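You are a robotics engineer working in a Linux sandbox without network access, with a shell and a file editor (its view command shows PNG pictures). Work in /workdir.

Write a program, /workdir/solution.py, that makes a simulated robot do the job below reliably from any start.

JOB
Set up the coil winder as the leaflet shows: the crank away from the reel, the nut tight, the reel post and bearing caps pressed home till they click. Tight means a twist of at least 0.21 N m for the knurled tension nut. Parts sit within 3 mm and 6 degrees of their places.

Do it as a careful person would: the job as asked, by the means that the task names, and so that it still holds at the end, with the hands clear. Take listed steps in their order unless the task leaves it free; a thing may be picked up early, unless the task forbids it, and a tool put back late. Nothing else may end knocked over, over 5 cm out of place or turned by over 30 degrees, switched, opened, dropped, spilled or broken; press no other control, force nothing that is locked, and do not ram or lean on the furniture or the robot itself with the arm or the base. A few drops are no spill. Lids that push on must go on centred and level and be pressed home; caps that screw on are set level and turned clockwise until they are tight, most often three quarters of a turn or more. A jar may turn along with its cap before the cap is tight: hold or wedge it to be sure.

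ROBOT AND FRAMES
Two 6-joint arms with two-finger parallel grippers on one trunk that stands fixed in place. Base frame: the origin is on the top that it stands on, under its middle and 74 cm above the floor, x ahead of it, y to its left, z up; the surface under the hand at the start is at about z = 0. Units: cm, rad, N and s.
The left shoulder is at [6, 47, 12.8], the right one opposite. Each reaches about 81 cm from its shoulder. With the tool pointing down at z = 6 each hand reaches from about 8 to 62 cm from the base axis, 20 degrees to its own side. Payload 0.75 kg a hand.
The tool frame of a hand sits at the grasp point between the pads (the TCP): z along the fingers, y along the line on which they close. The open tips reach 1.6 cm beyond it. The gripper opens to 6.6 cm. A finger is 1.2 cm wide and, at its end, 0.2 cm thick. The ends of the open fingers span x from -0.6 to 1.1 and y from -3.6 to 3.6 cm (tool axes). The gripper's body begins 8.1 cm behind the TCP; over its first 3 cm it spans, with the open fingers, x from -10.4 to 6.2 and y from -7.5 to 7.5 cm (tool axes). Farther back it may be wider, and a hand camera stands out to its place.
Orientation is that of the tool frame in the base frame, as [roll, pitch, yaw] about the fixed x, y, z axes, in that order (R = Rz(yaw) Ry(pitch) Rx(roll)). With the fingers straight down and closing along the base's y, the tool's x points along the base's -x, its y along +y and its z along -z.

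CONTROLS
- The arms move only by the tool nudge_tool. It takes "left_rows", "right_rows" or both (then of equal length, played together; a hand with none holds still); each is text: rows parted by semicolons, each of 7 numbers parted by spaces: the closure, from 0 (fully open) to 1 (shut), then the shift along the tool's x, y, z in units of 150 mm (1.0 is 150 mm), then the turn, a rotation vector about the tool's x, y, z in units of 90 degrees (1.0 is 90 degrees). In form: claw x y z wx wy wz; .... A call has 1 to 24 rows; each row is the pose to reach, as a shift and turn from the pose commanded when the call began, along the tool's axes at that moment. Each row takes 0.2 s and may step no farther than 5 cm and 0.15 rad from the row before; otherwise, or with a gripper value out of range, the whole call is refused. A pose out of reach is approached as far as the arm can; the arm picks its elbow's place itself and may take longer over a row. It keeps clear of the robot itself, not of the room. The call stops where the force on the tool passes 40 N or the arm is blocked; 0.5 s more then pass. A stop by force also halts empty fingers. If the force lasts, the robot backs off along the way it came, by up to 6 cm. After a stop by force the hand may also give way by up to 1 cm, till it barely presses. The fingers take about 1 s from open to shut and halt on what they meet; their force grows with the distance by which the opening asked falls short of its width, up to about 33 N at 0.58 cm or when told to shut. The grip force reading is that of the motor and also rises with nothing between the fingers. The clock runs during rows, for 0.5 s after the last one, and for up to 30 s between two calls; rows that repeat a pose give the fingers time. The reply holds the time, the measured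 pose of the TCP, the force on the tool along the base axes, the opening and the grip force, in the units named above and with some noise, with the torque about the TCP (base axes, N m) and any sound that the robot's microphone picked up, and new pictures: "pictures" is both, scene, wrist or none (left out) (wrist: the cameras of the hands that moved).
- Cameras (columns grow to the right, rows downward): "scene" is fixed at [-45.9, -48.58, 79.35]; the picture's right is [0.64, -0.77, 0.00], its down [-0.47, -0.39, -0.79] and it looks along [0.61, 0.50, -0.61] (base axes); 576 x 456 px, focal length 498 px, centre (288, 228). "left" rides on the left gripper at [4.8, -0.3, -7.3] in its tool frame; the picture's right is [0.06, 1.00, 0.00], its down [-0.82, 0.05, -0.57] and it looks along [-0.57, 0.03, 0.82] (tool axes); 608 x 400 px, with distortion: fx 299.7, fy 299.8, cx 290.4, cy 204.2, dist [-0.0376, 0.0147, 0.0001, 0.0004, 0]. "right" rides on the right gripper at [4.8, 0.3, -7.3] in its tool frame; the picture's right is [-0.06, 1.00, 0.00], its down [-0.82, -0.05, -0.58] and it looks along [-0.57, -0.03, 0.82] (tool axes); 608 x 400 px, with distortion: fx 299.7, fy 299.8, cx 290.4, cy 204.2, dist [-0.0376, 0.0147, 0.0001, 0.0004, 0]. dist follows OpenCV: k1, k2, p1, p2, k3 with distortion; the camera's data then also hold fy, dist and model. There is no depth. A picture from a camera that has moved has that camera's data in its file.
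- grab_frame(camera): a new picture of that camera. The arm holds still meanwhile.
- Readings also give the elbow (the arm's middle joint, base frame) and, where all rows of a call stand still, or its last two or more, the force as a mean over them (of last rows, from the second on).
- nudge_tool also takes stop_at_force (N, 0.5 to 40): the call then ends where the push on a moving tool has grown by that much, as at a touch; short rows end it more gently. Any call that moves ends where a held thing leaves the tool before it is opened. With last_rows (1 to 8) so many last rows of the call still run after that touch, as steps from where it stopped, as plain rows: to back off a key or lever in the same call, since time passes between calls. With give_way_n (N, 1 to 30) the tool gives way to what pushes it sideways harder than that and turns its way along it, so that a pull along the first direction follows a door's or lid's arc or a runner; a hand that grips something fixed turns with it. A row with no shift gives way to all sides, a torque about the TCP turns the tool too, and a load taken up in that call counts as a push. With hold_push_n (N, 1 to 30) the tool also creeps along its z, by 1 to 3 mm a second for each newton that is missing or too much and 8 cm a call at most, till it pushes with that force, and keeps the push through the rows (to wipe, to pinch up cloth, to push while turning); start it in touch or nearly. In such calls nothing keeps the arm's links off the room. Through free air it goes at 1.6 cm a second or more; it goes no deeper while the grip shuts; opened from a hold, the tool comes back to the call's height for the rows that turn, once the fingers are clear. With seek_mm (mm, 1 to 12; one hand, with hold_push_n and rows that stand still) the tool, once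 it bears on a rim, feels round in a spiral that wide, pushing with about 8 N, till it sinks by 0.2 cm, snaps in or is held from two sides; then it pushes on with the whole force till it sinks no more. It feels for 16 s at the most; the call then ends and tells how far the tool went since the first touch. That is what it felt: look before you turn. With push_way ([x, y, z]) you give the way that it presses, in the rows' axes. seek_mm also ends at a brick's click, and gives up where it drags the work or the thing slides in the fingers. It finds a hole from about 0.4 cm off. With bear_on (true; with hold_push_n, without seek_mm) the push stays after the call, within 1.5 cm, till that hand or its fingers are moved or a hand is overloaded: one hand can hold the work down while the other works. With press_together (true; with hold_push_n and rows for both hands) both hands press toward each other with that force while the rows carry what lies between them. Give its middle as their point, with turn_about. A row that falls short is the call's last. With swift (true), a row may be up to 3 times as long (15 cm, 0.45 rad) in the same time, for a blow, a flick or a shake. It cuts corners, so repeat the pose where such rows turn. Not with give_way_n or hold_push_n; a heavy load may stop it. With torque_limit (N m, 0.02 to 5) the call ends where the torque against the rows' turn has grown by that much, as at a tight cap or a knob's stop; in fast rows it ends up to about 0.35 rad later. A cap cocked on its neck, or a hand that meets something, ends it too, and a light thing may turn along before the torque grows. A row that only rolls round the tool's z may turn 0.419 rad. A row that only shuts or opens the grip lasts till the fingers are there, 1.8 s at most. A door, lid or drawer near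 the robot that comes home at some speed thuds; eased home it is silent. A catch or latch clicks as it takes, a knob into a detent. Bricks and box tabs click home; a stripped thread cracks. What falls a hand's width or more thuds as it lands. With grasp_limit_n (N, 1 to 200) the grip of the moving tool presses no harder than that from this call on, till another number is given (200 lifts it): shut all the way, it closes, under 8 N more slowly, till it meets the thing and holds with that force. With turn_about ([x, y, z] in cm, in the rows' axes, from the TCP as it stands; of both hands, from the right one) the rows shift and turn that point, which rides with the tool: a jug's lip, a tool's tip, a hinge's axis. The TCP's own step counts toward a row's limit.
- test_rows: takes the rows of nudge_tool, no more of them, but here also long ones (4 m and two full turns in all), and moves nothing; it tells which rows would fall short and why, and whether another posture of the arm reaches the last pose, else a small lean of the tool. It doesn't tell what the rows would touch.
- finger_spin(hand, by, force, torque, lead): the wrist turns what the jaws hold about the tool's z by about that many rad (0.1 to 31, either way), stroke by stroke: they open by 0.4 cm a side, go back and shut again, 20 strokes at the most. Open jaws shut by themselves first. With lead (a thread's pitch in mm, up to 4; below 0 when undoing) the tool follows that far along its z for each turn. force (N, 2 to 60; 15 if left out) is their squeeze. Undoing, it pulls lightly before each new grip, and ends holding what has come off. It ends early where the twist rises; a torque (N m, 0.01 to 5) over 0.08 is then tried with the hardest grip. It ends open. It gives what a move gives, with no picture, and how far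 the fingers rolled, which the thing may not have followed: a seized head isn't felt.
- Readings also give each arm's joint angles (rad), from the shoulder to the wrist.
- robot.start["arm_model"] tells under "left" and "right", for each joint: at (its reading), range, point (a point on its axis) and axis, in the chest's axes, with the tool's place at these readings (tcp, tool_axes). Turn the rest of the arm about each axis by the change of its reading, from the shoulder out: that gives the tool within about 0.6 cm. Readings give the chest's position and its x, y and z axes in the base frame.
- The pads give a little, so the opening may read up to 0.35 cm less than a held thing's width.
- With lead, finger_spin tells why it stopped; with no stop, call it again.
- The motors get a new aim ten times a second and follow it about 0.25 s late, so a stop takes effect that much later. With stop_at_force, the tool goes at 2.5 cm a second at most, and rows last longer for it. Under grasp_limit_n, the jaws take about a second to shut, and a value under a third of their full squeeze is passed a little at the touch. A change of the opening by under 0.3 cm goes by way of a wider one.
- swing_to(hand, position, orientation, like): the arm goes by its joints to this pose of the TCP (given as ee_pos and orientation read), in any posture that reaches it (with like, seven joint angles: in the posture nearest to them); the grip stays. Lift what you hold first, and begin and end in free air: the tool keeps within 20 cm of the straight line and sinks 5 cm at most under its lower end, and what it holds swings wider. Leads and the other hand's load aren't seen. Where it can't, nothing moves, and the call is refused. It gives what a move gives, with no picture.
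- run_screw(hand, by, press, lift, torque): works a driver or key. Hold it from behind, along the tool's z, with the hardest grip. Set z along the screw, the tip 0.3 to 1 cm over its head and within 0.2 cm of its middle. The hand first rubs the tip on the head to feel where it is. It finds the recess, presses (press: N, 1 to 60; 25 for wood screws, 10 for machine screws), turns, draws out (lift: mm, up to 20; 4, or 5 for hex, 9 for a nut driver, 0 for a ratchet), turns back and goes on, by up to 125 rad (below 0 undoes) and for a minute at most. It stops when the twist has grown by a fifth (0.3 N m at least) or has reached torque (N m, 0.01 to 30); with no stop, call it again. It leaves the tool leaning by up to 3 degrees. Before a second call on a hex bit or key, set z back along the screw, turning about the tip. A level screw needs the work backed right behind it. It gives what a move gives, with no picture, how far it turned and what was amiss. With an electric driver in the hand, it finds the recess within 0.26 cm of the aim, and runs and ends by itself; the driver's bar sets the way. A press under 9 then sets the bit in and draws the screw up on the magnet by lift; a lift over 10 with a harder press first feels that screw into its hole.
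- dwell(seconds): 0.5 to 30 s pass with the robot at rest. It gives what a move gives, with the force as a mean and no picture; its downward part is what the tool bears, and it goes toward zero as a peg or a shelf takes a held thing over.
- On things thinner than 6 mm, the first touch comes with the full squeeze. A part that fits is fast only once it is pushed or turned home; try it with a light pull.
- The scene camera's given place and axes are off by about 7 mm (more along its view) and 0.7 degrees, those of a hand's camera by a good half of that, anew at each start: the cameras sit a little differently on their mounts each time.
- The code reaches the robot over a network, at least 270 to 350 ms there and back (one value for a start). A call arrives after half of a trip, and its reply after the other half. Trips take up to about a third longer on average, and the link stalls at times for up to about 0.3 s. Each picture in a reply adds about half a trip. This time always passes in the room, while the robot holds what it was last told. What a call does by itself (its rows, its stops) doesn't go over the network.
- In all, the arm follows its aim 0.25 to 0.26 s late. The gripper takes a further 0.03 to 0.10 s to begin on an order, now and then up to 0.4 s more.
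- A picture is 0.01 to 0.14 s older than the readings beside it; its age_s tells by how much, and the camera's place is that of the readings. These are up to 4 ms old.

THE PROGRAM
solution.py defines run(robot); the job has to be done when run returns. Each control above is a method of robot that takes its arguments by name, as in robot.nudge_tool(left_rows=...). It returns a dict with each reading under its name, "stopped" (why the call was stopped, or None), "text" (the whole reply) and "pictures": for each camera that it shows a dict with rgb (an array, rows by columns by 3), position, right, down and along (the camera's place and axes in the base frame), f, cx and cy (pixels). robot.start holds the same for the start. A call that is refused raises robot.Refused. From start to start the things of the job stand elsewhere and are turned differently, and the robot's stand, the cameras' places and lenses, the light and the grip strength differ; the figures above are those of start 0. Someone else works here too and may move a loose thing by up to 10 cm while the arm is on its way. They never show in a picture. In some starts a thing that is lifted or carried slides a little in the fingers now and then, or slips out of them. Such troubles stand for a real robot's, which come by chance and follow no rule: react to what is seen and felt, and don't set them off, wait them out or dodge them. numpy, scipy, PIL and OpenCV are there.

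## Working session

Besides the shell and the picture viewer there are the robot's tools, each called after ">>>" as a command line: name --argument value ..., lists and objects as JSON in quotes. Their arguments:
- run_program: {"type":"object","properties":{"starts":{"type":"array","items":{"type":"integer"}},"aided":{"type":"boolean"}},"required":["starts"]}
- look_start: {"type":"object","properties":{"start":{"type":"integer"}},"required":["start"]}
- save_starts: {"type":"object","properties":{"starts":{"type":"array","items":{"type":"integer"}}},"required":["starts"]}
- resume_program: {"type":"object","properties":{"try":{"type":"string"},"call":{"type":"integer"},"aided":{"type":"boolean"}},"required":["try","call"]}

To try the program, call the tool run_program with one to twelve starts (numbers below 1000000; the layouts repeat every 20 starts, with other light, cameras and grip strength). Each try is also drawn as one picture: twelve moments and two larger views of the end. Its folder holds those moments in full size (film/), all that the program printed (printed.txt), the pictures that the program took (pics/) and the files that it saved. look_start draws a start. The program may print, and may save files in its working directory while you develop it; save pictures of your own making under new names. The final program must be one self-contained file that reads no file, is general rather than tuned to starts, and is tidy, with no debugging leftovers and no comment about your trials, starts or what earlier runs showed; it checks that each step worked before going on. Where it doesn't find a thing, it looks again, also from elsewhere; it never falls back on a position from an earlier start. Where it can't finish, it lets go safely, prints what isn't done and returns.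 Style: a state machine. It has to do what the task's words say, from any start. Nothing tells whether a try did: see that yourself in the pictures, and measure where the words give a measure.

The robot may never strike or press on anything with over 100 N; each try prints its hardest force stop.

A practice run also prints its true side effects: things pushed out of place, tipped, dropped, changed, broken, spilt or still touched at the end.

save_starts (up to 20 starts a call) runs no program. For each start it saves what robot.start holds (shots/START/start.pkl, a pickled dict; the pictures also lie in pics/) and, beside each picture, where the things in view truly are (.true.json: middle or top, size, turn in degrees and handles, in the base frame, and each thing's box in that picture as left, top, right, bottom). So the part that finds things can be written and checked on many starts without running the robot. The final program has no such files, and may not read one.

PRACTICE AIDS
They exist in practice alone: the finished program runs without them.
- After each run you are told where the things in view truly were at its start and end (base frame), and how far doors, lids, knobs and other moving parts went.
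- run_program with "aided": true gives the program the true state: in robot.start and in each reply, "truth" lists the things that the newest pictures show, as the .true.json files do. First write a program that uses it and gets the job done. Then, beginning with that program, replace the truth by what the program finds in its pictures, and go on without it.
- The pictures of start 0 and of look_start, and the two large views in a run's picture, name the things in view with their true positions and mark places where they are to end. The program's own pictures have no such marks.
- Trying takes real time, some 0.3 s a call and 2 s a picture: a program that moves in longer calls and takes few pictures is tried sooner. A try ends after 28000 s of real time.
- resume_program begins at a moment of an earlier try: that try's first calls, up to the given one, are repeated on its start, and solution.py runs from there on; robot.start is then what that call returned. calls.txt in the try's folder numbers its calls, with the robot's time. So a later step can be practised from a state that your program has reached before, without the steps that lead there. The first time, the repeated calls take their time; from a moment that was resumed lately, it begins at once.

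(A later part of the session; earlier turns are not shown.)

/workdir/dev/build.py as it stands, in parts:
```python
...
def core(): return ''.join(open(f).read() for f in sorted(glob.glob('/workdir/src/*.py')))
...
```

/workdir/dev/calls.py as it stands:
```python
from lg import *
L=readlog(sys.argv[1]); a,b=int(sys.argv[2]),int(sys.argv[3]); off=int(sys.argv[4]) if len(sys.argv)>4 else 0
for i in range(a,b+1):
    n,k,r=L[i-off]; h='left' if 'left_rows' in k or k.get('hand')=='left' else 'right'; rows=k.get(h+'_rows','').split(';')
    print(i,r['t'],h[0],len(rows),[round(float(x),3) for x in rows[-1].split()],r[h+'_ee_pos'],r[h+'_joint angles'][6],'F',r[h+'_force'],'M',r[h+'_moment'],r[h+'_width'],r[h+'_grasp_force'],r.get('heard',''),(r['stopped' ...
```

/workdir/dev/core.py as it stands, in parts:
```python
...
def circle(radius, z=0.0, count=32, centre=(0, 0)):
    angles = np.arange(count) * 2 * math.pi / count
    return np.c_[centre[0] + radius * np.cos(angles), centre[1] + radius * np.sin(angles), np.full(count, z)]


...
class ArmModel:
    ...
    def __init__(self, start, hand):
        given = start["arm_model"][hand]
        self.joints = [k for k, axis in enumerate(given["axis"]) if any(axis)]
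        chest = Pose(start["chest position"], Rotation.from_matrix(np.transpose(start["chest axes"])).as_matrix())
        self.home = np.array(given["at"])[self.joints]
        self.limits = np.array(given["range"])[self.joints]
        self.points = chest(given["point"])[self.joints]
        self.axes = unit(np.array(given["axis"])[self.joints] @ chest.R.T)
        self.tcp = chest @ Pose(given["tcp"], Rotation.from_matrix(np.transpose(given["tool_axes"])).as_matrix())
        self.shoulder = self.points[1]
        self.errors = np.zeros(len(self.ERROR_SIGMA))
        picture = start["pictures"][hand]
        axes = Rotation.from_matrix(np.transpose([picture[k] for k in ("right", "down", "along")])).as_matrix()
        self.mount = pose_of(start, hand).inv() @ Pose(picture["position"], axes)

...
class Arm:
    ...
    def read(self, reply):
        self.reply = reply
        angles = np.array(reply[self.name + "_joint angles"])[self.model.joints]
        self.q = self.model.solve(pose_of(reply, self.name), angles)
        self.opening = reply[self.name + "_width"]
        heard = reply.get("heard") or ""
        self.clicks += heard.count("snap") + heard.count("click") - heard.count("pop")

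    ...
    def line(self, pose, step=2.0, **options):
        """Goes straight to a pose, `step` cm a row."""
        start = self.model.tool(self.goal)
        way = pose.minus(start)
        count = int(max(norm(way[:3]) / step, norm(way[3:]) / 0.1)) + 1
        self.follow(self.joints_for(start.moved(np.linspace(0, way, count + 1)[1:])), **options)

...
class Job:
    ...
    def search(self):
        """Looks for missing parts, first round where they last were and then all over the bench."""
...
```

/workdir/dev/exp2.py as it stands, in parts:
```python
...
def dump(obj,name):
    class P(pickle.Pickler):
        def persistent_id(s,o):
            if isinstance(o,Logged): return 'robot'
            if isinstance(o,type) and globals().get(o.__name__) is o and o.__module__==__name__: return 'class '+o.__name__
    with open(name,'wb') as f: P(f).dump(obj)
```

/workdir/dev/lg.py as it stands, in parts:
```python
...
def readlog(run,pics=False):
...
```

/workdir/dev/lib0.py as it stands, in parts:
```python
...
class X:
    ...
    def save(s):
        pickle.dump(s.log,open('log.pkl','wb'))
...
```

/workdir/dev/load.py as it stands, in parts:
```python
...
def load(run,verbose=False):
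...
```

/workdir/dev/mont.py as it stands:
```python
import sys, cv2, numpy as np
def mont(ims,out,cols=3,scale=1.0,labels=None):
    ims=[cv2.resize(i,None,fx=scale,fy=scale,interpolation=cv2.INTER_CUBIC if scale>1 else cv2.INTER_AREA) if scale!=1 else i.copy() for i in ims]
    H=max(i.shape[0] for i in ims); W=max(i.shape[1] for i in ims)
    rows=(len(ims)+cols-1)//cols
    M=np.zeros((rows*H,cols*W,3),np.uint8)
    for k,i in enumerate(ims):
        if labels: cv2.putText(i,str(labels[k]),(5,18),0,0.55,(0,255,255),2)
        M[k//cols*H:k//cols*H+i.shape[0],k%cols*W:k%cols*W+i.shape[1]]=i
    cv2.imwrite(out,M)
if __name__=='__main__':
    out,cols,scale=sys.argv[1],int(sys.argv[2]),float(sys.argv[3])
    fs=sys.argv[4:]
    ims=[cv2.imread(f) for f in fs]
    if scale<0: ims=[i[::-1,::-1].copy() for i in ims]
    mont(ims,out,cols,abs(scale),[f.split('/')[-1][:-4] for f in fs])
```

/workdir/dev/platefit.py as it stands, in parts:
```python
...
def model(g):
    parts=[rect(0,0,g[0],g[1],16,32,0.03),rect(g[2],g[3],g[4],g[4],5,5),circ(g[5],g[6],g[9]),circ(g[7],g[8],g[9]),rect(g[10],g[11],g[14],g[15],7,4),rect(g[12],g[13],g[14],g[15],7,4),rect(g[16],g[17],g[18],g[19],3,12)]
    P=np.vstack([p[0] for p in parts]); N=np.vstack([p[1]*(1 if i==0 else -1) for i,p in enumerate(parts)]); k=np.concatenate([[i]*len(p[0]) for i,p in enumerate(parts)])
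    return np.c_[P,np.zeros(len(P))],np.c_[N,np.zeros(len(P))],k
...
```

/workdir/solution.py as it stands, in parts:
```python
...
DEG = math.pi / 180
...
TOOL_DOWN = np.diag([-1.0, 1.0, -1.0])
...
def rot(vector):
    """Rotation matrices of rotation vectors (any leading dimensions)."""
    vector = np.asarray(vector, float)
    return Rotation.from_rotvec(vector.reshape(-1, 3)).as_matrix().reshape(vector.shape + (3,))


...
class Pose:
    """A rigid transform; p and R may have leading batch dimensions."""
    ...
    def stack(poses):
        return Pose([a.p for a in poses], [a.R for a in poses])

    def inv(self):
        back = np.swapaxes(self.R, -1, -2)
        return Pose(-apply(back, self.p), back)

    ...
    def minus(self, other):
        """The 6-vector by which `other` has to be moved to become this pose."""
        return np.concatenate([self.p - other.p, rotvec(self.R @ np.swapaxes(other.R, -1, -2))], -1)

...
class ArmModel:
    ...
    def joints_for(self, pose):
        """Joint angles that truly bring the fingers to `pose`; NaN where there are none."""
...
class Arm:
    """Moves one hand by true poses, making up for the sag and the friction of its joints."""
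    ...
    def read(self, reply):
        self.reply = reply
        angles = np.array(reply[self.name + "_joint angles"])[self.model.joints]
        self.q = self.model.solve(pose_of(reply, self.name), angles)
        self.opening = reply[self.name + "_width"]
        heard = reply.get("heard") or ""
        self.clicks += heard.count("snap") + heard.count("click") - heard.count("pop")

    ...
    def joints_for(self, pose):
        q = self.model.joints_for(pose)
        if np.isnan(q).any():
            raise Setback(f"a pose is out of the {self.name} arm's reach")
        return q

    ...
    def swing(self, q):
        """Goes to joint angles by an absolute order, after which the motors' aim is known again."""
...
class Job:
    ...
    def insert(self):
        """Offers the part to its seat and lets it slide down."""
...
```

```bash
cd /workdir && ./n 019_start5 50 92 "has\|found"; ./py dev/calls.py '019_start5' 68 77; ./n 019_start1 485 495 "has\|found"; ./py dev/calls.py '019_start1' 488 495;  ./py dev/calls.py '019_start19' 360 366
```

```text
50 160s between 0.74 90 [-0.05 -0.1 0. -0. 0. 0.] T[4.38 -4.28 -0.] y-5.0 t0
52 163s closed 1.02 28.30 [-0.92 0.4 -1.33 0.06 0.04 -0.]
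54 170s expected T[1.39 -3.35 0.62] y-56.0 t1 lean 0.32 [0. -0. -1.] 1.02
54 170s held [0.46 0.7 0.69 0.68 0.49 0.38 0.4 0.37 0.38] [0.86 -0.18 -1.5 -0.2 -0.06 -0.01]
54 170s plate 1.00 44 [0.09 0.29 -0. -0. 0. -0.]
58 175s settled [-0.36 0.79 -1.36 0.03 0.04 -0.11]
62 180s sunk 0.09 [0.1 -0.18 0.93 0.02 0.04 0.07] [1.3, -3.1, 9.6] 0
63 181s pressed [-0.13 0.13 0.96 0.15 0.05 -0.04] [-2.8, 5.1, 5.2] 0
67 187s check 0.83 64 [0.11 0.11 -0.76 -0.46 -0.14 0.05] T[1.33 -3.16 0.] y-56.0 t0
67 187s == plan guide pin left 0.51 1.20 2.80 lean 10.00 10.00 True [31.33 -5.08 0.8]
68 192s look 0.86 90 [-0.85 0.83 -0. 0. -0. 0.] T[6.23 -3.45 -0.] y99.0 t0
74 199s lose guide pin [12.88 35.75 2.3]
74 199s SETBACK pick the fingers did not get round the guide pin
83 229s == plan guide pin left 0.52 1.20 2.80 lean 10.00 10.00 True [31.33 -5.08 0.8]
85 237s look 0.87 90 [0.59 -0.65 -0. 0. -0. 0.] T[4.42 -1.46 0.01] y99.0 t0
91 244s lose guide pin [13.06 35.55 2.3]
91 244s SETBACK pick the fingers did not get round the guide pin
68 191.9 l 15 [0.0, 2.5, 0.022, -0.011, 0.027, 0.12, -0.364] [13.24, 34.66, 8.44] 0.361 F [3.7, -5.6, 2.5] M [0.2, 0.11, -0.08] 6.63 0.1  
69 193.7 l 3 [0.576, -0.027, 0.003, 0.033, -0.001, 0.007, -0.003] [13.41, 34.56, 7.96] 0.354 F [-1.1, 0.7, 3.6] M [0.11, 0.13, -0.06] 2.8 0.1  
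70 194.8 l 1 [0.576, -0.01, 0.012, 0.089, -0.002, -0.001, -0.002] [13.54, 34.66, 6.62] 0.344 F [-0.3, -0.7, 4.8] M [0.19, 0.1, -0.03] 2.8 0.0  
71 195.9 l 1 [0.576, -0.004, 0.0, 0.082, 0.0, 0.0, -0.002] [13.39, 34.81, 5.42] 0.342 F [1.3, -0.3, 5.7] M [0.2, 0.17, -0.05] 2.8 0.0  
72 197.0 l 1 [0.576, -0.007, 0.003, 0.035, -0.002, -0.001, 0.001] [13.47, 34.7, 4.93] 0.342 F [1.4, 0.3, 4.6] M [0.22, 0.17, -0.06] 2.8 0.0  
73 198.1 l 1 [0.576, 0.0, 0.002, 0.023, 0.0, -0.0, 0.001] [13.46, 34.71, 4.91] 0.342 F [1.5, 0.3, 4.7] M [0.2, 0.11, -0.05] 2.8 0.1  
74 199.2 l 1 [0.576, -0.0, 0.002, 0.025, -0.0, -0.0, 0.001] [13.45, 34.73, 4.9] 0.342 F [0.5, -0.2, 4.6] M [0.17, 0.16, -0.02] 2.8 0.2  
75 201.3 l 2 [0.5, 0.0, 0.0, 0.0, 0.0, 0.0, 0.0] [13.44, 34.79, 4.9] 0.347 F [1.8, -1.0, -1.8] M [-0.16, -0.02, 0.05] 3.3 0.2  
76 203.0 l 4 [0.5, 0.019, -0.021, -0.29, 0.005, -0.009, 0.002] [13.39, 34.7, 8.77] 0.37 F [1.8, -0.5, -6.3] M [-0.21, -0.08, 0.02] 3.3 0.1  
77 208.7 l 24 [0.0, -0.961, -0.188, -0.509, -0.13, -0.045, 1.547] [25.62, 25.03, 14.39] -2.122 F [-2.7, 1.4, -2.6] M [0.16, 0.13, -0.01] 6.6 0.0  
485 931s sunk 0.02 [0.37 0.05 0.24 0.03 -0.03 -0.21] [0.6, 0.3, 9.8] 0
486 933s pressed [0.3 -0.05 0.24 0.03 -0.03 -0.21] [2.2, 6.0, 4.8] 0
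490 939s check 0.82 117 [0.43 -0.61 -0.86 -0.06 -0.01 -0.13] T[5.24 -8.47 0.] y-90.0 t9
490 939s == plan bearing cap right 0.21 4.80 6.40 lean 0.01 0.00 True [23.17 -1.1 7.8]
491 947s look 0.78 156 [0.86 -0.3 0. -0. -0. -0.21] T[3.39 1.67 -0.06] y-58.0 t0
493 950s lose bearing cap [22.16 -43.97 0.91]
493 950s SETBACK pick the fingers did not get round the bearing cap
488 935.8 r 2 [0.576, 0.0, 0.0, 0.0, 0.0, 0.0, 0.0] [23.31, -7.15, 8.46] -0.407 F [-0.9, -2.6, -3.7] M [0.29, -0.05, 0.0] 2.83 0.1  
489 937.6 r 4 [0.576, -0.023, 0.007, -0.291, 0.002, -0.008, -0.004] [23.19, -7.08, 12.05] -0.401 F [-0.1, 0.9, -7.6] M [0.28, -0.06, 0.0] 2.83 0.1  
490 939.1 r 3 [0.0, 0.136, 0.008, -0.072, -0.002, 0.014, -0.004] [23.17, -8.99, 13.46] -0.426 F [4.5, 7.6, -1.9] M [0.29, -0.05, -0.03] 6.59 0.1  
491 947.0 r 23 [0.0, 2.101, 0.128, 0.152, 0.013, -0.02, 1.646] [20.39, -40.22, 10.62] 1.407 F [6.7, 3.3, 3.6] M [-0.21, 0.21, 0.08] 6.59 0.1  
492 949.4 r 6 [0.03, -0.293, -0.003, 0.344, 0.0, -0.008, 0.009] [22.7, -43.74, 5.48] 1.18 F [1.2, 0.5, 5.7] M [-0.11, 0.28, 0.07] 6.59 0.0  
493 950.5 r 1 [0.03, -0.005, -0.007, 0.088, 0.001, -0.003, 0.001] [22.73, -43.78, 5.17] 1.173 F [1.5, 0.4, 5.5] M [-0.1, 0.27, 0.06] 6.59 0.1  
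494 951.8 r 2 [0.0, 0.0, 0.0, 0.0, 0.0, 0.0, 0.0] [22.71, -43.79, 5.15] 1.173 F [-0.1, 1.3, 5.8] M [-0.08, 0.25, 0.02] 6.59 0.1  
495 953.7 r 5 [0.0, 0.006, 0.036, -0.296, -0.011, 0.001, -0.004] [22.45, -43.61, 8.94] 1.192 F [-0.6, -1.0, -6.6] M [0.09, -0.23, -0.03] 6.59 0.2  
360 715.5 l 4 [0.0, 0.093, 0.039, 0.371, 0.003, 0.008, 0.006] [24.94, 10.9, 11.21] -0.096 F [5.9, -12.3, 0.7] M [0.34, 0.04, -0.03] 6.36 0.0  
361 721.8 l 11 [0.273, 1.778, -0.082, 0.493, 0.004, 0.017, -0.401] [14.89, 35.74, 5.67] 0.379 F [2.7, -5.9, 1.3] M [0.3, 0.19, -0.01] 4.78 0.1  
362 723.5 l 3 [0.273, 0.001, -0.006, 0.042, -0.001, 0.005, 0.001] [14.87, 35.7, 5.12] 0.386 F [-0.7, -0.5, 3.4] M [0.08, 0.06, 0.05] 4.78 0.0  
363 724.5 l 1 [0.273, -0.003, -0.005, 0.085, 0.0, -0.0, 0.003] [14.86, 35.59, 4.24] 0.389 F [1.4, -1.0, 6.3] M [0.32, 0.25, 0.02] 4.78 0.0  
364 725.5 l 1 [0.273, 0.001, -0.004, 0.092, 0.002, 0.002, 0.002] [14.86, 35.59, 4.19] 0.389 F [0.6, -1.3, 6.7] M [0.4, 0.25, 0.06] 4.77 0.1  
365 726.9 l 2 [0.202, 0.0, 0.0, 0.0, 0.0, 0.0, 0.0] [14.86, 35.53, 4.13] 0.386 F [1.0, -1.6, 5.5] M [0.36, 0.19, -0.04] 5.26 0.1  
366 728.8 l 5 [0.202, -0.016, 0.01, -0.294, 0.0, -0.01, -0.005] [14.85, 35.82, 7.82] 0.38 F [5.2, -5.9, -10.0] M [-0.25, -0.24, -0.08] 5.26 0.1  
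```

```bash
cd /workdir && cat dev/build.py; cat dev/lg.py; sed -n 1,40p dev/*log*.py 2>/dev/null | head -80; ls dev
```

```text
import glob,sys,re
def core(): return ''.join(open(f).read() for f in sorted(glob.glob('/workdir/src/*.py')))
def dev(): return core()+''.join('\n\n'+open(f'/workdir/dev/{f}.py').read() for f in('logger','harness'))
if __name__=='__main__':
    s=core(); open('/workdir/dev/core.py','w').write(dev()+'\ndef note(*a,**k): pass\ndef show(*a,**k): pass\ndef truth(*a): return ""\nundump=_undump\n')
    if sys.argv[1:]==['final']:
        open('/workdir/solution.py','w').write(''.join(l for l in s.splitlines(True) if not l.rstrip().endswith('#dev')))
    elif sys.argv[1:2]==['dev']:
        open('/workdir/solution.py','w').write(dev()+'\n'+'\n'.join(sys.argv[2:])+'\n')
import sys; sys.path.insert(0,'/workdir/dev')
import pickle, glob, json, re, os
from core import *
from mont import mont
np.set_printoptions(precision=3,suppress=True,linewidth=200)
def rdir(run): return glob.glob(f'/workdir/runs/{run}')[0]
def readlog(run,pics=False):
    d=rdir(run); L=[]; f=open(d+'/log2.pkl','rb')
    while True:
        try: L.append(pickle.load(f))
        except Exception: break
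    if pics:
        F={h:sorted(glob.glob(f'{d}/pics/*_{h}.png'),key=lambda s:int(os.path.basename(s).split('_')[0])) for h in('left','right','scene')}
        for n,k,r in L:
            for h,p in r['pictures'].items():
                if F[h]: p['file']=F[h].pop(0); p['rgb']=cv2.imread(p['file'])[...,::-1]
    return L
import core
class NS:
    def __init__(s,**k): s.__dict__.update(k)
def undump(path,robot=None):
    class U(pickle.Unpickler):
        def persistent_load(s,p): return robot if p=='robot' else getattr(core,p[6:],NS)
    return U(open(path,'rb')).load()
def crop(v,c,size,out=300,draw=None):
    px=v.project(np.array(c,float)); s=out/(size*300/v.local(np.array(c,float))[2]); A=np.array([[-s,0,out/2+s*px[0]],[0,-s,out/2+s*px[1]]])
    im=cv2.warpAffine(np.ascontiguousarray(v.image[...,::-1]),A,(out,out),flags=cv2.INTER_CUBIC)
    for pts,col in draw or []:
        if len(pts):
            for p in v.project(pts)@A[:,:2].T+A[:,2]: cv2.circle(im,(int(p[0]*8),int(p[1]*8)),5,col,-1,cv2.LINE_AA,3)
    return im
import pickle, time, traceback, os, sys
class Logged:
    def __init__(s,robot):
        _R[0]=s; s._r=robot; s.start=robot.start; s.Refused=robot.Refused; s._f=open('log2.pkl','wb'); s.n=0; s.last=robot.start; s.truth=list(robot.start.get('truth',[])); s.alltruth=list(s.truth); s._put('start',{},robot.start)
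    def _put(s,name,k,r):
        r=dict(r); r['pictures']={h:{a:b for a,b in p.items() if a!='rgb'} for h,p in (r.get('pictures') or {}).items()}
        pickle.dump((name,k,r),s._f); s._f.flush()
    def __getattr__(s,name):
        if name.startswith('_'): raise AttributeError(name)
        f=getattr(s._r,name)
        def call(**k):
            r=f(**k); s.n+=1; s.last=r; s._put(name,k,r)
            if r.get('pictures'): s.truth=r.get('truth',[]); s.alltruth+=s.truth
            if r.get('heard'): note('HEARD',r['heard'])
            return r
        return call
_R=[None]
np.set_printoptions(precision=2,suppress=True,linewidth=250)
def note(*a):
    r=_R[0]
    with open('notes.txt','a') as f: print(r.n,f"{r.last['t']:.0f}s",*[f'{x:.2f}' if isinstance(x,float) else x for x in a],file=f)
def show(tag,view,*items):
    with open('shown.pkl','ab') as f: pickle.dump(dict(n=_R[0].n,tag=tag,arm=view.arm.name,q=view.q,opening=view.opening,png=cv2.imencode('.png',view.image)[1],poses=[(p.p,p.R) for _,p in items],truth=_R[0].truth),f)
    os.makedirs('dbg',exist_ok=True); im=cv2.resize(np.ascontiguousarray(view.image[...,::-1]),None,fx=2,fy=2,interpolation=cv2.INTER_CUBIC)
    for (shape,pose),col in zip(items,itertools.cycle([(0,255,0),(255,0,255),(0,255,255),(255,255,0)])):
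        pts=pose(shape.edges(pose.inv()(view.pose.p))[0]); pts=pts[view.shows(pts)]
        for p in view.project(pts)*2+0.5: cv2.circle(im,(int(p[0]*8),int(p[1]*8)),6,col,-1,cv2.LINE_AA,3)
    cv2.imwrite(f"dbg/{_R[0].n:04d}_{len(os.listdir('dbg')):02d}_{tag.replace(' ','_')}.jpg",im[::-1,::-1],[cv2.IMWRITE_JPEG_QUALITY,90])
build.py
calls.py
colstat.py
core.py
d20.pkl
d22.pkl
d25.pkl
d30.pkl
d33.pkl
d37.pkl
d39.pkl
d8.pkl
dims.py
errfit.py
exp1.py
exp2.py
exp3.py
exp4.py
fingerfit.py
fingerfit2.py
harness.py
lg.py
lib0.py
load.py
logger.py
mk.py
mont.py
off.py
pl.py
platefit.py
simctl.py
stiff.py
sub.py
tfind.py
timing.py
tland.py
tplan.py
vfind.py
```

```bash
cd /workdir && cat > /tmp/a.py <<'E'
from lg import *
for run,ii,h in(('019_start5',(71,72,73,74),'left'),('019_start1',(492,493),'right'),('019_start19',(362,363,364),'left')):
    L=readlog(run)
    for i in ii:
        r=L[i][2]; print(i,r[h+'_joint angles'],r[h+'_elbow'],r['text'][:400].replace('\n',' | ') if i==ii[-1] else '')
print(L[0][2]['arm_model']['left']['range'])
E
./py /tmp/a.py; cat runs/019_start5/calls.txt | sed -n 72,76p | cut -c1-300
```

```text
71 [0.897, -0.459, 0.0, 2.639, 0.105, 1.089, 0.342] [1.11, 53.16, 42.19] 
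72 [0.897, -0.438, 0.0, 2.646, 0.105, 1.065, 0.342] [1.24, 52.58, 42.57] 
73 [0.897, -0.438, 0.0, 2.646, 0.105, 1.065, 0.342] [1.24, 52.58, 42.57] 
74 [0.897, -0.438, 0.0, 2.646, 0.105, 1.065, 0.342] [1.24, 52.58, 42.57] t: 199.2 | left_ee_pos: [13.45, 34.73, 4.9] | left_orientation: [-3.107, -0.154, 2.641] | left_force: [0.5, -0.2, 4.6] | left_moment: [0.17, 0.16, -0.02] | left_width: 2.8 | left_grasp_force: 0.2 | left_joint angles: [0.897, -0.438, 0.0, 2.646, 0.105, 1.065, 0.342] | left_elbow: [1.24, 52.58, 42.57] | left hand out of reach, approached as far as the arm can: row 1 (row 1: the arm would meet the robot's body; short 
492 [0.152, -0.471, 0.0, 2.635, 0.044, 0.953, 1.18] [-2.11, -48.36, 41.98] 
493 [0.148, -0.461, 0.0, 2.642, 0.044, 0.939, 1.173] [-1.97, -48.02, 42.13] t: 950.5 | left_ee_pos: [30.17, 42.24, 23.81] | left_orientation: [3.129, 0.005, -3.133] | left_force: [0.9, -0.1, 0.0] | left_moment: [0.01, 0.0, 0.0] | left_width: 6.59 | left_grasp_force: 0.1 | left_joint angles: [0.206, -0.374, 0.0, 1.915, -0.014, 1.599, 0.213] | left_elbow: [0.49, 48.19, 42.7] | right_ee_pos: [22.73, -43.78, 5.17] | right_orientation: [3.109, -0.024, 2.091] | right_force: [1.5, 0.4, 5.5] | right_mom
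362 [0.956, -0.503, 0.0, 2.672, -0.042, 1.033, 0.386] [0.64, 54.55, 42.23] 
363 [0.958, -0.475, 0.0, 2.69, -0.042, 0.983, 0.389] [1.11, 53.8, 42.16] 
364 [0.958, -0.471, 0.0, 2.691, -0.042, 0.979, 0.389] [1.29, 54.0, 42.25] t: 725.5 | left_ee_pos: [14.86, 35.59, 4.19] | left_orientation: [3.089, -0.04, 2.55] | left_force: [0.6, -1.3, 6.7] | left_moment: [0.4, 0.25, 0.06] | left_width: 4.77 | left_grasp_force: 0.1 | left_joint angles: [0.958, -0.471, 0.0, 2.691, -0.042, 0.979, 0.389] | left_elbow: [1.29, 54.0, 42.25] | left hand out of reach, approached as far as the arm can: row 1 (row 1: the arm would meet the robot's body; short by 
[[-3.05433, 3.05433], [-1.81514, 1.22173], [0.0, 0.0], [0.03491, 3.10669], [-3.05433, 3.05433], [-1.8326, 2.19911], [-3.05433, 3.05433]]
72 197.0 s nudge_tool
73 198.1 s nudge_tool
74 199.2 s nudge_tool
75 201.3 s nudge_tool
76 203.0 s nudge_tool
```

```bash
cd /workdir && cat > /tmp/a.py <<'E'
from lg import *
import collections
for d in sorted(glob.glob('runs/01[5-9]_start*')):
    run=d[5:]
    if not os.path.exists(d+'/log2.pkl'): continue
    L=readlog(run)
    for i,(n,k,r) in enumerate(L):
        t=r.get('text','')
        if 'out of reach' in t or 'short' in t:
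            h='left' if 'left_rows' in k else 'right'
            print(run,i,h,r[h+'_ee_pos'],r[h+'_joint angles'],t[t.index('row '):][:140])
print([k for k in r])
E
./py /tmp/a.py
```

```text
019_start1 493 right [22.73, -43.78, 5.17] [0.148, -0.461, 0.0, 2.642, 0.044, 0.939, 1.173] row 1 (row 1: the arm would meet the robot's body; short by 1.0 cm and 0.0 rad)
right joints allow a turn about the tool's z of: [0.0, -2.09
019_start1 504 right [22.52, -43.59, 5.65] [0.161, -0.48, 0.0, 2.635, 0.044, 0.965, 1.192] row 1 (row 1: the arm would meet the robot's body; short by 1.1 cm and 0.0 rad)
right joints allow a turn about the tool's z of: [0.0, -2.09
019_start1 515 right [22.18, -43.73, 6.45] [0.152, -0.513, 0.0, 2.625, 0.047, 1.016, 1.173] row 1 (row 1: the arm would meet the robot's body; short by 1.7 cm and 0.035 rad)
right joints allow a turn about the tool's z of: [0.0, -2.
019_start10 180 left [22.35, 47.34, 4.19] [-0.417, -0.162, 0.0, 2.532, 0.353, 1.164, -2.576] row 6 (row 6: the arm would meet the robot's body; short by 0.4 cm and 0.14 rad)
right_ee_pos: [30.45, -41.51, 23.98]
right_orientation: [3.
019_start19 364 left [14.86, 35.59, 4.19] [0.958, -0.471, 0.0, 2.691, -0.042, 0.979, 0.389] row 1 (row 1: the arm would meet the robot's body; short by 1.4 cm and 0.0 rad)
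right_ee_pos: [29.72, -41.37, 23.94]
right_orientation: [3.1
019_start19 379 left [14.89, 36.1, 6.3] [0.944, -0.531, 0.0, 2.644, -0.045, 1.11, 0.421] row 2 (row 2: the arm would meet the robot's body; short by 0.9 cm and 0.0 rad)
right_ee_pos: [29.72, -41.37, 23.94]
right_orientation: [3.1
019_start19 381 left [14.78, 35.88, 5.39] [0.951, -0.511, 0.0, 2.667, -0.038, 1.056, 0.429] row 1 (row 1: the arm would meet the robot's body; short by 1.0 cm and 0.017 rad)
right_ee_pos: [29.72, -41.37, 23.94]
right_orientation: [3
019_start5 68 left [13.24, 34.66, 8.44] [0.916, -0.536, 0.0, 2.573, 0.094, 1.229, 0.361] row 13 (row 13: the arm would meet the robot's body; short by 0.7 cm and 0.017 rad)
right_ee_pos: [29.67, -42.1, 24.03]
right_orientation: [
019_start5 73 left [13.46, 34.71, 4.91] [0.897, -0.438, 0.0, 2.646, 0.105, 1.065, 0.342] row 1 (row 1: the arm would meet the robot's body; short by 0.4 cm and 0.0 rad)
right_ee_pos: [29.67, -42.11, 24.03]
right_orientation: [3.1
019_start5 74 left [13.45, 34.73, 4.9] [0.897, -0.438, 0.0, 2.646, 0.105, 1.065, 0.342] row 1 (row 1: the arm would meet the robot's body; short by 0.4 cm and 0.0 rad)
right_ee_pos: [29.67, -42.11, 24.03]
right_orientation: [3.1
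['stopped', 'text', 't', 'left_ee_pos', 'left_orientation', 'left_force', 'left_moment', 'left_width', 'left_grasp_force', 'left_joint angles', 'left_elbow', 'right_ee_pos', 'right_orientation', 'right_force', 'right_moment', 'right_width', 'right_grasp_force', 'right_joint angles', 'right_elbow', "left joints allow a turn about the tool's z of", 'chest position', 'chest axes', 'truth', 'pictures']
```

```bash
cd /workdir && grep -l test_rows dev/*.py; grep -l test_rows runs/*/calls.txt; grep -h -i "row" runs/001_start*/printed.txt | head -10 | cut -c1-700; cat > /tmp/b.py <<'E'
import json,glob,numpy as np
for s in range(20):
    T={}
    for f in glob.glob(f'/workdir/shots/{s}/pics/*.true.json')+glob.glob(f'/workdir/shots/{s}/*.true.json'):
        j=json.load(open(f)); j=j if isinstance(j,list) else j.get('things',j)
        for t in j: T[(t['name'],*t['centre'])]=t
    D=[(round(min(np.hypot(k[1]-6,k[2]-47),np.hypot(k[1]-6,k[2]+47)),1),k[0]) for k in T]
    D.sort(); print(s,len(T),D[:3],[ (k[0],k[1],k[2]) for k in T if k[1]>39 and 'leaf' not in k[0]])
E
python3 /tmp/b.py
```

```text
0 16 [(np.float64(13.8), 'blue collar'), (np.float64(21.4), 'copper wire reel'), (np.float64(23.7), 'bearing cap')] [('g clamp', 47.5, 35.0)]
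1 15 [(np.float64(13.7), 'knurled tension nut'), (np.float64(16.8), 'bearing cap'), (np.float64(25.0), 'winder upright')] [('blue collar', 48.0, 24.5), ('guide roller', 40.2, -16.7), ('g clamp', 52.5, 40.0), ('grey felt pack', 62.0, 27.0)]
2 16 [(np.float64(13.6), 'guide pin'), (np.float64(20.8), 'blue collar'), (np.float64(21.8), 'reel post')] [('winder upright', 43.9, 38.4), ('bearing cap', 40.4, -28.6), ('copper elbow', 52.5, -50.0), ('adjustable spanner', 54.5, -34.0)]
3 16 [(np.float64(16.7), 'bearing cap'), (np.float64(17.5), 'blue collar'), (np.float64(22.8), 'guide roller')] [('winder upright', 40.0, 7.5), ('knurled tension nut', 50.2, 25.1), ('g clamp', 52.5, 40.0)]
4 16 [(np.float64(13.7), 'copper wire reel'), (np.float64(20.4), 'knurled tension nut'), (np.float64(26.0), 'blue collar')] [('bearing cap', 39.5, 3.1), ('reel post', 41.6, 38.4), ('adjustable spanner', 54.5, -44.0), ('copper elbow', 52.5, -60.0)]
5 16 [(np.float64(13.8), 'guide pin'), (np.float64(15.7), 'cork brake disc'), (np.float64(17.4), 'bearing cap')] [('winder upright', 39.4, 3.7), ('copper wire reel', 39.8, 34.2), ('adjustable spanner', 54.5, -44.0), ('copper elbow', 52.5, -60.0), ('g clamp', 52.5, 40.0)]
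6 16 [(np.float64(20.1), 'cork brake disc'), (np.float64(23.8), 'guide pin'), (np.float64(24.7), 'knurled tension nut')] [('blue collar', 39.8, 42.1), ('adjustable spanner', 54.5, -44.0), ('copper elbow', 52.5, -60.0)]
7 16 [(np.float64(17.2), 'knurled tension nut'), (np.float64(19.4), 'guide roller'), (np.float64(21.0), 'guide pin')] [('winder upright', 42.2, 26.6), ('guide roller', 39.2, -19.9), ('bearing cap', 39.4, -1.3), ('g clamp', 52.5, 40.0)]
8 16 [(np.float64(16.2), 'blue collar'), (np.float64(19.3), 'guide pin'), (np.float64(21.6), 'knurled tension nut')] [('winder upright', 47.6, 23.2), ('cork brake disc', 41.7, 27.7), ('bearing cap', 46.2, -30.0), ('adjustable spanner', 54.5, -44.0), ('copper elbow', 52.5, -60.0)]
9 16 [(np.float64(13.8), 'winder upright'), (np.float64(15.7), 'blue collar'), (np.float64(19.4), 'reel post')] [('bearing cap', 42.1, -26.9), ('knurled tension nut', 40.3, 18.4), ('copper elbow', 52.5, -50.0), ('adjustable spanner', 54.5, -34.0), ('oil can', 65.5, -42.0)]
10 16 [(np.float64(14.2), 'blue collar'), (np.float64(16.7), 'reel post'), (np.float64(17.4), 'guide pin')] [('bearing cap', 41.5, -36.2), ('adjustable spanner', 54.5, -44.0), ('copper elbow', 52.5, -60.0)]
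11 16 [(np.float64(16.9), 'bearing cap'), (np.float64(22.3), 'knurled tension nut'), (np.float64(29.0), 'guide pin')] [('winder upright', 41.1, 5.3), ('cork brake disc', 39.6, -1.3), ('g clamp', 52.5, 40.0), ('grey felt pack', 62.0, 27.0), ('red hook pack', 62.2, 39.0)]
12 16 [(np.float64(15.3), 'winder upright'), (np.float64(16.0), 'guide pin'), (np.float64(20.6), 'blue collar')] [('cork brake disc', 39.5, 18.8), ('bearing cap', 42.7, -20.1), ('reel post', 41.7, 49.0), ('knurled tension nut', 50.0, 36.1), ('copper elbow', 52.5, -50.0), ('adjustable spanner', 54.5, -34.0)]
13 16 [(np.float64(19.2), 'copper wire reel'), (np.float64(20.5), 'cork brake disc'), (np.float64(20.9), 'bearing cap')] [('winder upright', 40.4, 8.7), ('winder upright', 40.9, 14.7), ('blue collar', 40.3, 44.6), ('guide pin', 43.6, 30.3), ('copper elbow', 52.5, -55.0), ('adjustable spanner', 54.5, -39.0)]
14 16 [(np.float64(13.3), 'knurled tension nut'), (np.float64(14.4), 'guide roller'), (np.float64(22.0), 'blue collar')] [('cork brake disc', 42.0, 0.9), ('copper wire reel', 39.1, 38.7), ('g clamp', 52.5, 40.0), ('grey felt pack', 62.0, 27.0)]
15 16 [(np.float64(13.5), 'winder upright'), (np.float64(19.4), 'knurled tension nut'), (np.float64(24.6), 'bearing cap')] [('guide roller', 39.8, -16.1), ('grey felt pack', 62.0, 27.0), ('g clamp', 52.5, 40.0)]
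16 16 [(np.float64(14.4), 'guide pin'), (np.float64(16.5), 'reel post'), (np.float64(17.2), 'guide roller')] [('winder upright', 42.6, 37.7), ('guide roller', 43.8, -36.0), ('bearing cap', 39.3, -6.2), ('adjustable spanner', 54.5, -44.0), ('copper elbow', 52.5, -60.0)]
17 16 [(np.float64(21.1), 'guide pin'), (np.float64(21.3), 'bearing cap'), (np.float64(23.6), 'copper wire reel')] [('reel post', 41.6, -3.5), ('knurled tension nut', 39.5, 9.8), ('grey felt pack', 62.0, 27.0), ('adjustable spanner', 54.5, -44.0)]
18 16 [(np.float64(18.0), 'bearing cap'), (np.float64(24.1), 'blue collar'), (np.float64(25.1), 'guide roller')] [('guide pin', 43.2, 30.3), ('guide roller', 42.3, -45.5), ('reel post', 39.9, 40.3), ('knurled tension nut', 44.1, 23.4), ('adjustable spanner', 54.5, -44.0), ('copper elbow', 52.5, -60.0)]
19 16 [(np.float64(14.3), 'blue collar'), (np.float64(19.7), 'copper wire reel'), (np.float64(21.7), 'knurled tension nut')] [('guide pin', 46.2, 25.7), ('grey felt pack', 57.0, 27.0)]grep: runs/001_start*/printed.txt: No such file or directory
```

```bash
cd /workdir && cat > dev/exp5.py <<'E'
def run(robot):
    import pickle
    rng=np.random.default_rng(int(abs(robot.start['right_ee_pos'][1])*1000))
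    arm=Arm(robot,'left' if rng.random()<0.5 else 'right'); s=arm.side
    other=Arm(robot,'right' if s==1 else 'left'); other.swing(other.joints_for(other.parking))
    arm.swing(arm.joints_for(Pose([30,30*s,12],TOOL_DOWN)))
    out=[]
    while len(out)<900:
        az=rng.uniform(-100,30)*DEG*s; z=rng.choice([1,2,3,5,7,10,14,20]); yaw=rng.uniform(-2.8,2.8); lean=rng.choice([0,0,0,10,-10,20,-20,35,-35])*DEG
        R=rot((az+yaw)*Z)@rot(lean*Y)@TOOL_DOWN
        P=[Pose(arm.model.shoulder*[1,1,0]+rot(az*Z)@[r,0,z],R) for r in (36,10)]
        if np.isnan(arm.model.joints_for(P[0])).any(): continue
        steps=(arm.aim.inv()@Pose.stack(P)).minus(Pose())/np.repeat([15,math.pi/2],3)
        op=rng.choice([0,0.6])
        try: r=robot.test_rows(**{arm.name+'_rows':";".join(" ".join(f"{v:.6f}" for v in (op,*s_)) for s_ in steps)})
        except robot.Refused as e: r={'text':'REF '+str(e)}
        out.append((arm.name,az,z,yaw,lean,op,r['text']))
        if len(out)<3: print(r['text'][:300])
    pickle.dump((out,{k:v for k,v in robot.start.items()}),open('sweep.pkl','wb'))
E
python3 - <<'E'
import sys; sys.path.insert(0,'/workdir/dev')
import build
open('/workdir/solution.py','w').write(build.core()+'\n'+open('/workdir/dev/exp5.py').read())
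E
```

```text
(no output)
```

>>> run_program --starts '[0,1,2]'

```text
start 0: the program ran to its end; ended at 316 s after 902 calls; force stops 0; side effects: none; picture: runs/020_start0/film.png
truly, at the start (base frame, cm): winder upright middle [19.3, 17.5, 3.9], turned 133.0 degrees; winder upright middle [36.3, 4.3, 3.9], turned -170.0 degrees; crank mandrel middle [28.1, -34.1, 3.0], turned -90.0 degrees; cork brake disc middle [3.3, 19.4, 0.4], turned 97.0 degrees; copper wire reel middle [19.9, 30.7, 2.0], turned -72.0 degrees; blue collar middle [2.5, 33.7, 0.6], turned -6.0 degrees; guide pin middle [30.0, 6.4, 2.3], turned 25.0 degrees; guide roller middle [33.0, -1.5, 1.0], turned 31.0 degrees; guide pin middle [37.8, -9.1, 2.3], turned 30.0 degrees; guide roller middle [37.0, -32.0, 1.0], turned -85.0 degrees; bearing cap middle [20.6, -28.3, 0.9], turned 30.0 degrees; bearing cap middle [10.3, -5.4, 0.9], turned -73.0 degrees; reel post middle [28.9, 37.3, 4.7], turned 7.0 degrees; knurled tension nut middle [27.8, 31.0, 0.7], turned 154.0 degrees; leaflet middle [52.5, -7.4, 13.3], turned -96.0 degrees; g clamp middle [47.5, 35.0, 1.3], turned 82.0 degrees
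truly, at the end (base frame, cm): winder upright middle [19.3, 17.5, 3.9], turned 133.0 degrees; winder upright middle [36.3, 4.3, 3.9], turned -170.0 degrees; crank mandrel middle [28.1, -34.1, 3.0], turned -90.0 degrees; cork brake disc middle [3.3, 19.4, 0.4], turned 97.0 degrees; copper wire reel middle [19.9, 30.7, 2.0], turned -72.0 degrees; blue collar middle [2.5, 33.7, 0.6], turned -6.0 degrees; guide pin middle [30.0, 6.4, 2.3], turned 25.0 degrees; guide roller middle [33.0, -1.5, 1.0], turned 31.0 degrees; guide pin middle [37.8, -9.1, 2.3], turned 30.0 degrees; guide roller middle [37.0, -32.0, 1.0], turned -85.0 degrees; bearing cap middle [20.6, -28.3, 0.9], turned 30.0 degrees; bearing cap middle [10.3, -5.4, 0.9], turned -73.0 degrees; reel post middle [28.9, 37.3, 4.7], turned 7.0 degrees; knurled tension nut middle [27.8, 31.0, 0.7], turned 154.0 degrees; g clamp middle [47.5, 35.0, 1.3], turned 82.0 degrees; red hook pack middle [57.2, 34.0, 1.8], turned -88.0 degrees
every row is in reach
left hand would fall short: row 2 (row 2: the arm would meet the robot's body; short by 4.1 cm and 0.0 rad; no clear posture reaches the last pose from here)

start 1: the program ran to its end; ended at 351 s after 902 calls; force stops 0; side effects: none; picture: runs/020_start1/film.png
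truly, at the start (base frame, cm): winder upright middle [31.0, 46.9, 3.9], turned -32.0 degrees; crank mandrel middle [33.1, -29.1, 3.0], turned -90.0 degrees; cork brake disc middle [13.7, -6.4, 0.4], turned -9.0 degrees; copper wire reel middle [30.5, 36.3, 2.0], turned 107.0 degrees; blue collar middle [48.0, 24.5, 0.6], turned -104.0 degrees; guide pin middle [16.3, 0.0, 2.3], turned 164.0 degrees; guide roller middle [40.2, -16.7, 1.0], turned -150.0 degrees; guide roller middle [11.4, -19.5, 1.0], turned -110.0 degrees; bearing cap middle [37.6, -9.6, 0.9], turned 82.0 degrees; bearing cap middle [22.5, -43.8, 0.9], turned -58.0 degrees; reel post middle [36.3, 11.0, 4.7], turned -110.0 degrees; knurled tension nut middle [3.7, 33.5, 0.7], turned 10.0 degrees; leaflet middle [55.9, -5.7, 13.3], turned -97.0 degrees; g clamp middle [52.5, 40.0, 1.3], turned 82.0 degrees; grey felt pack middle [62.0, 27.0, 1.8], turned -93.0 degrees
truly, at the end (base frame, cm): winder upright middle [31.0, 46.9, 3.9], turned -32.0 degrees; crank mandrel middle [33.1, -29.1, 3.0], turned -90.0 degrees; cork brake disc middle [13.7, -6.4, 0.4], turned -9.0 degrees; copper wire reel middle [30.5, 36.3, 2.0], turned 107.0 degrees; blue collar middle [48.0, 24.5, 0.6], turned -104.0 degrees; guide pin middle [16.3, 0.0, 2.3], turned 164.0 degrees; guide roller middle [40.2, -16.7, 1.0], turned -150.0 degrees; guide roller middle [11.4, -19.5, 1.0], turned -110.0 degrees; bearing cap middle [37.6, -9.6, 0.9], turned 82.0 degrees; bearing cap middle [22.5, -43.8, 0.9], turned -58.0 degrees; reel post middle [36.3, 11.0, 4.7], turned -110.0 degrees; knurled tension nut middle [3.7, 33.5, 0.7], turned 10.0 degrees; adjustable spanner middle [54.5, -44.0, 0.8], turned -98.0 degrees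; g clamp middle [52.5, 40.0, 1.3], turned 82.0 degrees; leaflet middle [55.9, -5.7, 13.3], turned -97.0 degrees; yellow bead pack middle [54.5, 56.5, 1.8], turned 5.0 degrees
right hand would fall short: row 2 (row 2: the arm would meet the robot's body; short by 9.3 cm and 0.0 rad; no clear posture reaches the last pose from here)
right hand would fall short: row 2 (row 2: the arm would meet the robot's body; short by 5.7 cm and 0.0 rad; no clear posture reaches the last pose from here)

start 2: the program ran to its end; ended at 299 s after 902 calls; force stops 0; side effects: none; picture: runs/020_start2/film.png
truly, at the start (base frame, cm): winder upright middle [43.9, 38.4, 0.8], turned -34.0 degrees; winder upright middle [27.8, 55.7, 3.9], turned 15.0 degrees; crank mandrel middle [33.1, -19.1, 3.0], turned -90.0 degrees; cork brake disc middle [17.8, 24.4, 0.4], turned 106.0 degrees; copper wire reel middle [6.6, 8.5, 2.0], turned -19.0 degrees; blue collar middle [26.8, 46.3, 0.6], turned 107.0 degrees; guide pin middle [12.5, 22.9, 2.3], turned 20.0 degrees; guide roller middle [21.5, -30.2, 1.0], turned -53.0 degrees; guide pin middle [11.5, 34.6, 0.6], turned 11.0 degrees; guide roller middle [11.8, -9.0, 1.0], turned -133.0 degrees; bearing cap middle [40.4, -28.6, 0.9], turned -32.0 degrees; bearing cap middle [37.2, 6.6, 0.9], turned -79.0 degrees; reel post middle [24.7, 35.8, 4.7], turned 17.0 degrees; knurled tension nut middle [36.1, 23.5, 0.7], turned 27.0 degrees; copper elbow middle [52.5, -50.0, 1.3], turned -50.0 degrees; adjustable spanner middle [54.5, -34.0, 0.8], turned -98.0 degrees
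truly, at the end (base frame, cm): winder upright middle [43.9, 38.4, 0.8], turned -34.0 degrees; winder upright middle [27.8, 55.7, 3.9], turned 15.0 degrees; crank mandrel middle [33.1, -19.1, 3.0], turned -90.0 degrees; cork brake disc middle [17.8, 24.4, 0.4], turned 106.0 degrees; copper wire reel middle [6.6, 8.5, 2.0], turned -19.0 degrees; blue collar middle [26.8, 46.3, 0.6], turned 107.0 degrees; guide pin middle [12.5, 22.9, 2.3], turned 20.0 degrees; guide roller middle [21.5, -30.2, 1.0], turned -53.0 degrees; guide pin middle [11.5, 34.6, 0.6], turned 11.0 degrees; guide roller middle [11.8, -9.0, 1.0], turned -133.0 degrees; bearing cap middle [40.4, -28.6, 0.9], turned -32.0 degrees; bearing cap middle [37.2, 6.6, 0.9], turned -79.0 degrees; reel post middle [24.7, 35.8, 4.7], turned 17.0 degrees; knurled tension nut middle [36.1, 23.5, 0.7], turned 27.0 degrees; adjustable spanner middle [54.5, -34.0, 0.8], turned -98.0 degrees; copper elbow middle [52.5, -50.0, 1.3], turned -50.0 degrees
every row is in reach
right hand would fall short: row 2 (row 2: the arm would meet the robot's body; short by 5.6 cm and 0.0 rad; no clear posture reaches the last pose from here)
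```

```bash
cd /workdir && cat > /tmp/a.py <<'E'
from lg import *
import collections
D=[];C=collections.Counter()
for s in range(3):
    out,st=pickle.load(open(f'runs/020_start{s}/sweep.pkl','rb'))
    for name,az,z,yaw,lean,op,t in out:
        key=re.sub(r'[\d.]+ (cm|rad|deg)','N',t); key=re.sub('left|right','',key); C[key[:150]]+=1
        m=re.search(r"row 2: the arm would meet the robot's body; short by ([\d.]+) cm",t)
        if 'row 1' in t: continue
        if m: D.append((name=='left',az,z,yaw,lean,op,10+float(m[1]),s))
        elif 'every' in t: D.append((name=='left',az,z,yaw,lean,op,10,s))
for k,v in C.most_common(12): print(v,k)
D=np.array(D); np.save('/tmp/sweep.npy',D)
import matplotlib
E
./py /tmp/a.py; cat > /tmp/c.py <<'E'
import numpy as np,cv2
D=np.load('/tmp/sweep.npy'); ims=[]
for z in (1,3,5,7,10,14,20,2):
    im=np.full((260,380,3),255,np.uint8)
    for r in range(10,36,5): cv2.line(im,(0,255-(r-10)*10),(380,255-(r-10)*10),(220,220,220)); cv2.putText(im,str(r),(0,255-(r-10)*10),0,0.4,(0,0,0))
    for d in D[(D[:,2]==z)&(D[:,4]==0)]: cv2.circle(im,(int(190+d[3]*60),int(255-(d[6]-10)*10)),2,(255,0,0) if d[0] else (0,0,255),-1)
    cv2.putText(im,f'z={z}',(150,15),0,0.5,(0,0,0)); ims.append(im)
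cv2.imwrite('/workdir/v/m.png',np.vstack([np.hstack(ims[:4]),np.hstack(ims[4:])]))
E
python3 /tmp/c.py
```

```text
1713  hand would fall short: row 2 (row 2: the arm would meet the robot's body; short by N and N; no clear posture reaches the last pose from here)
596 every row is in reach
154  hand would fall short: row 1, 2 (row 1: joint 6 at its end (1 is at the shoulder); short by N and N; no clear posture reaches the last pose from here
141  hand would fall short: row 2 (row 2: the arm would meet the robot's body; short by N and N; no clear posture reaches the last pose from here; it does
62  hand would fall short: row 1, 2 (row 1: joint 6 at its end (1 is at the shoulder); short by N and N; another posture of the arm reaches the last pose
22  hand would fall short: row 1, 2 (row 1: the arm would meet the robot's body; short by N and N; no clear posture reaches the last pose from here)
4  hand would fall short: row 2 (row 2: the arm would meet the robot's body; short by N and N; another posture of the arm reaches the last pose)
3  hand would fall short: row 2 (row 2: the arm can't take that pose from this posture; short by N and N; another posture of the arm reaches the last po
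2  hand would fall short: row 1, 2 (row 1: the arm would meet the robot's body; short by N and N; no clear posture reaches the last pose from here; it d
1  hand would fall short: row 1 (row 1: the arm would meet the robot's body; short by N and N; another posture of the arm reaches the last pose)
1  hand would fall short: row 2 (row 2: joint 1 at its end (1 is at the shoulder); short by N and N; another posture of the arm reaches the last pose)
1  hand would fall short: row 1, 2 (row 1: the arm would meet the robot's body; short by N and N; another posture of the arm reaches the last pose)Traceback (most recent call last):
  File "/tmp/a.py", line 14, in <module>
    import matplotlib
ModuleNotFoundError: No module named 'matplotlib'
```

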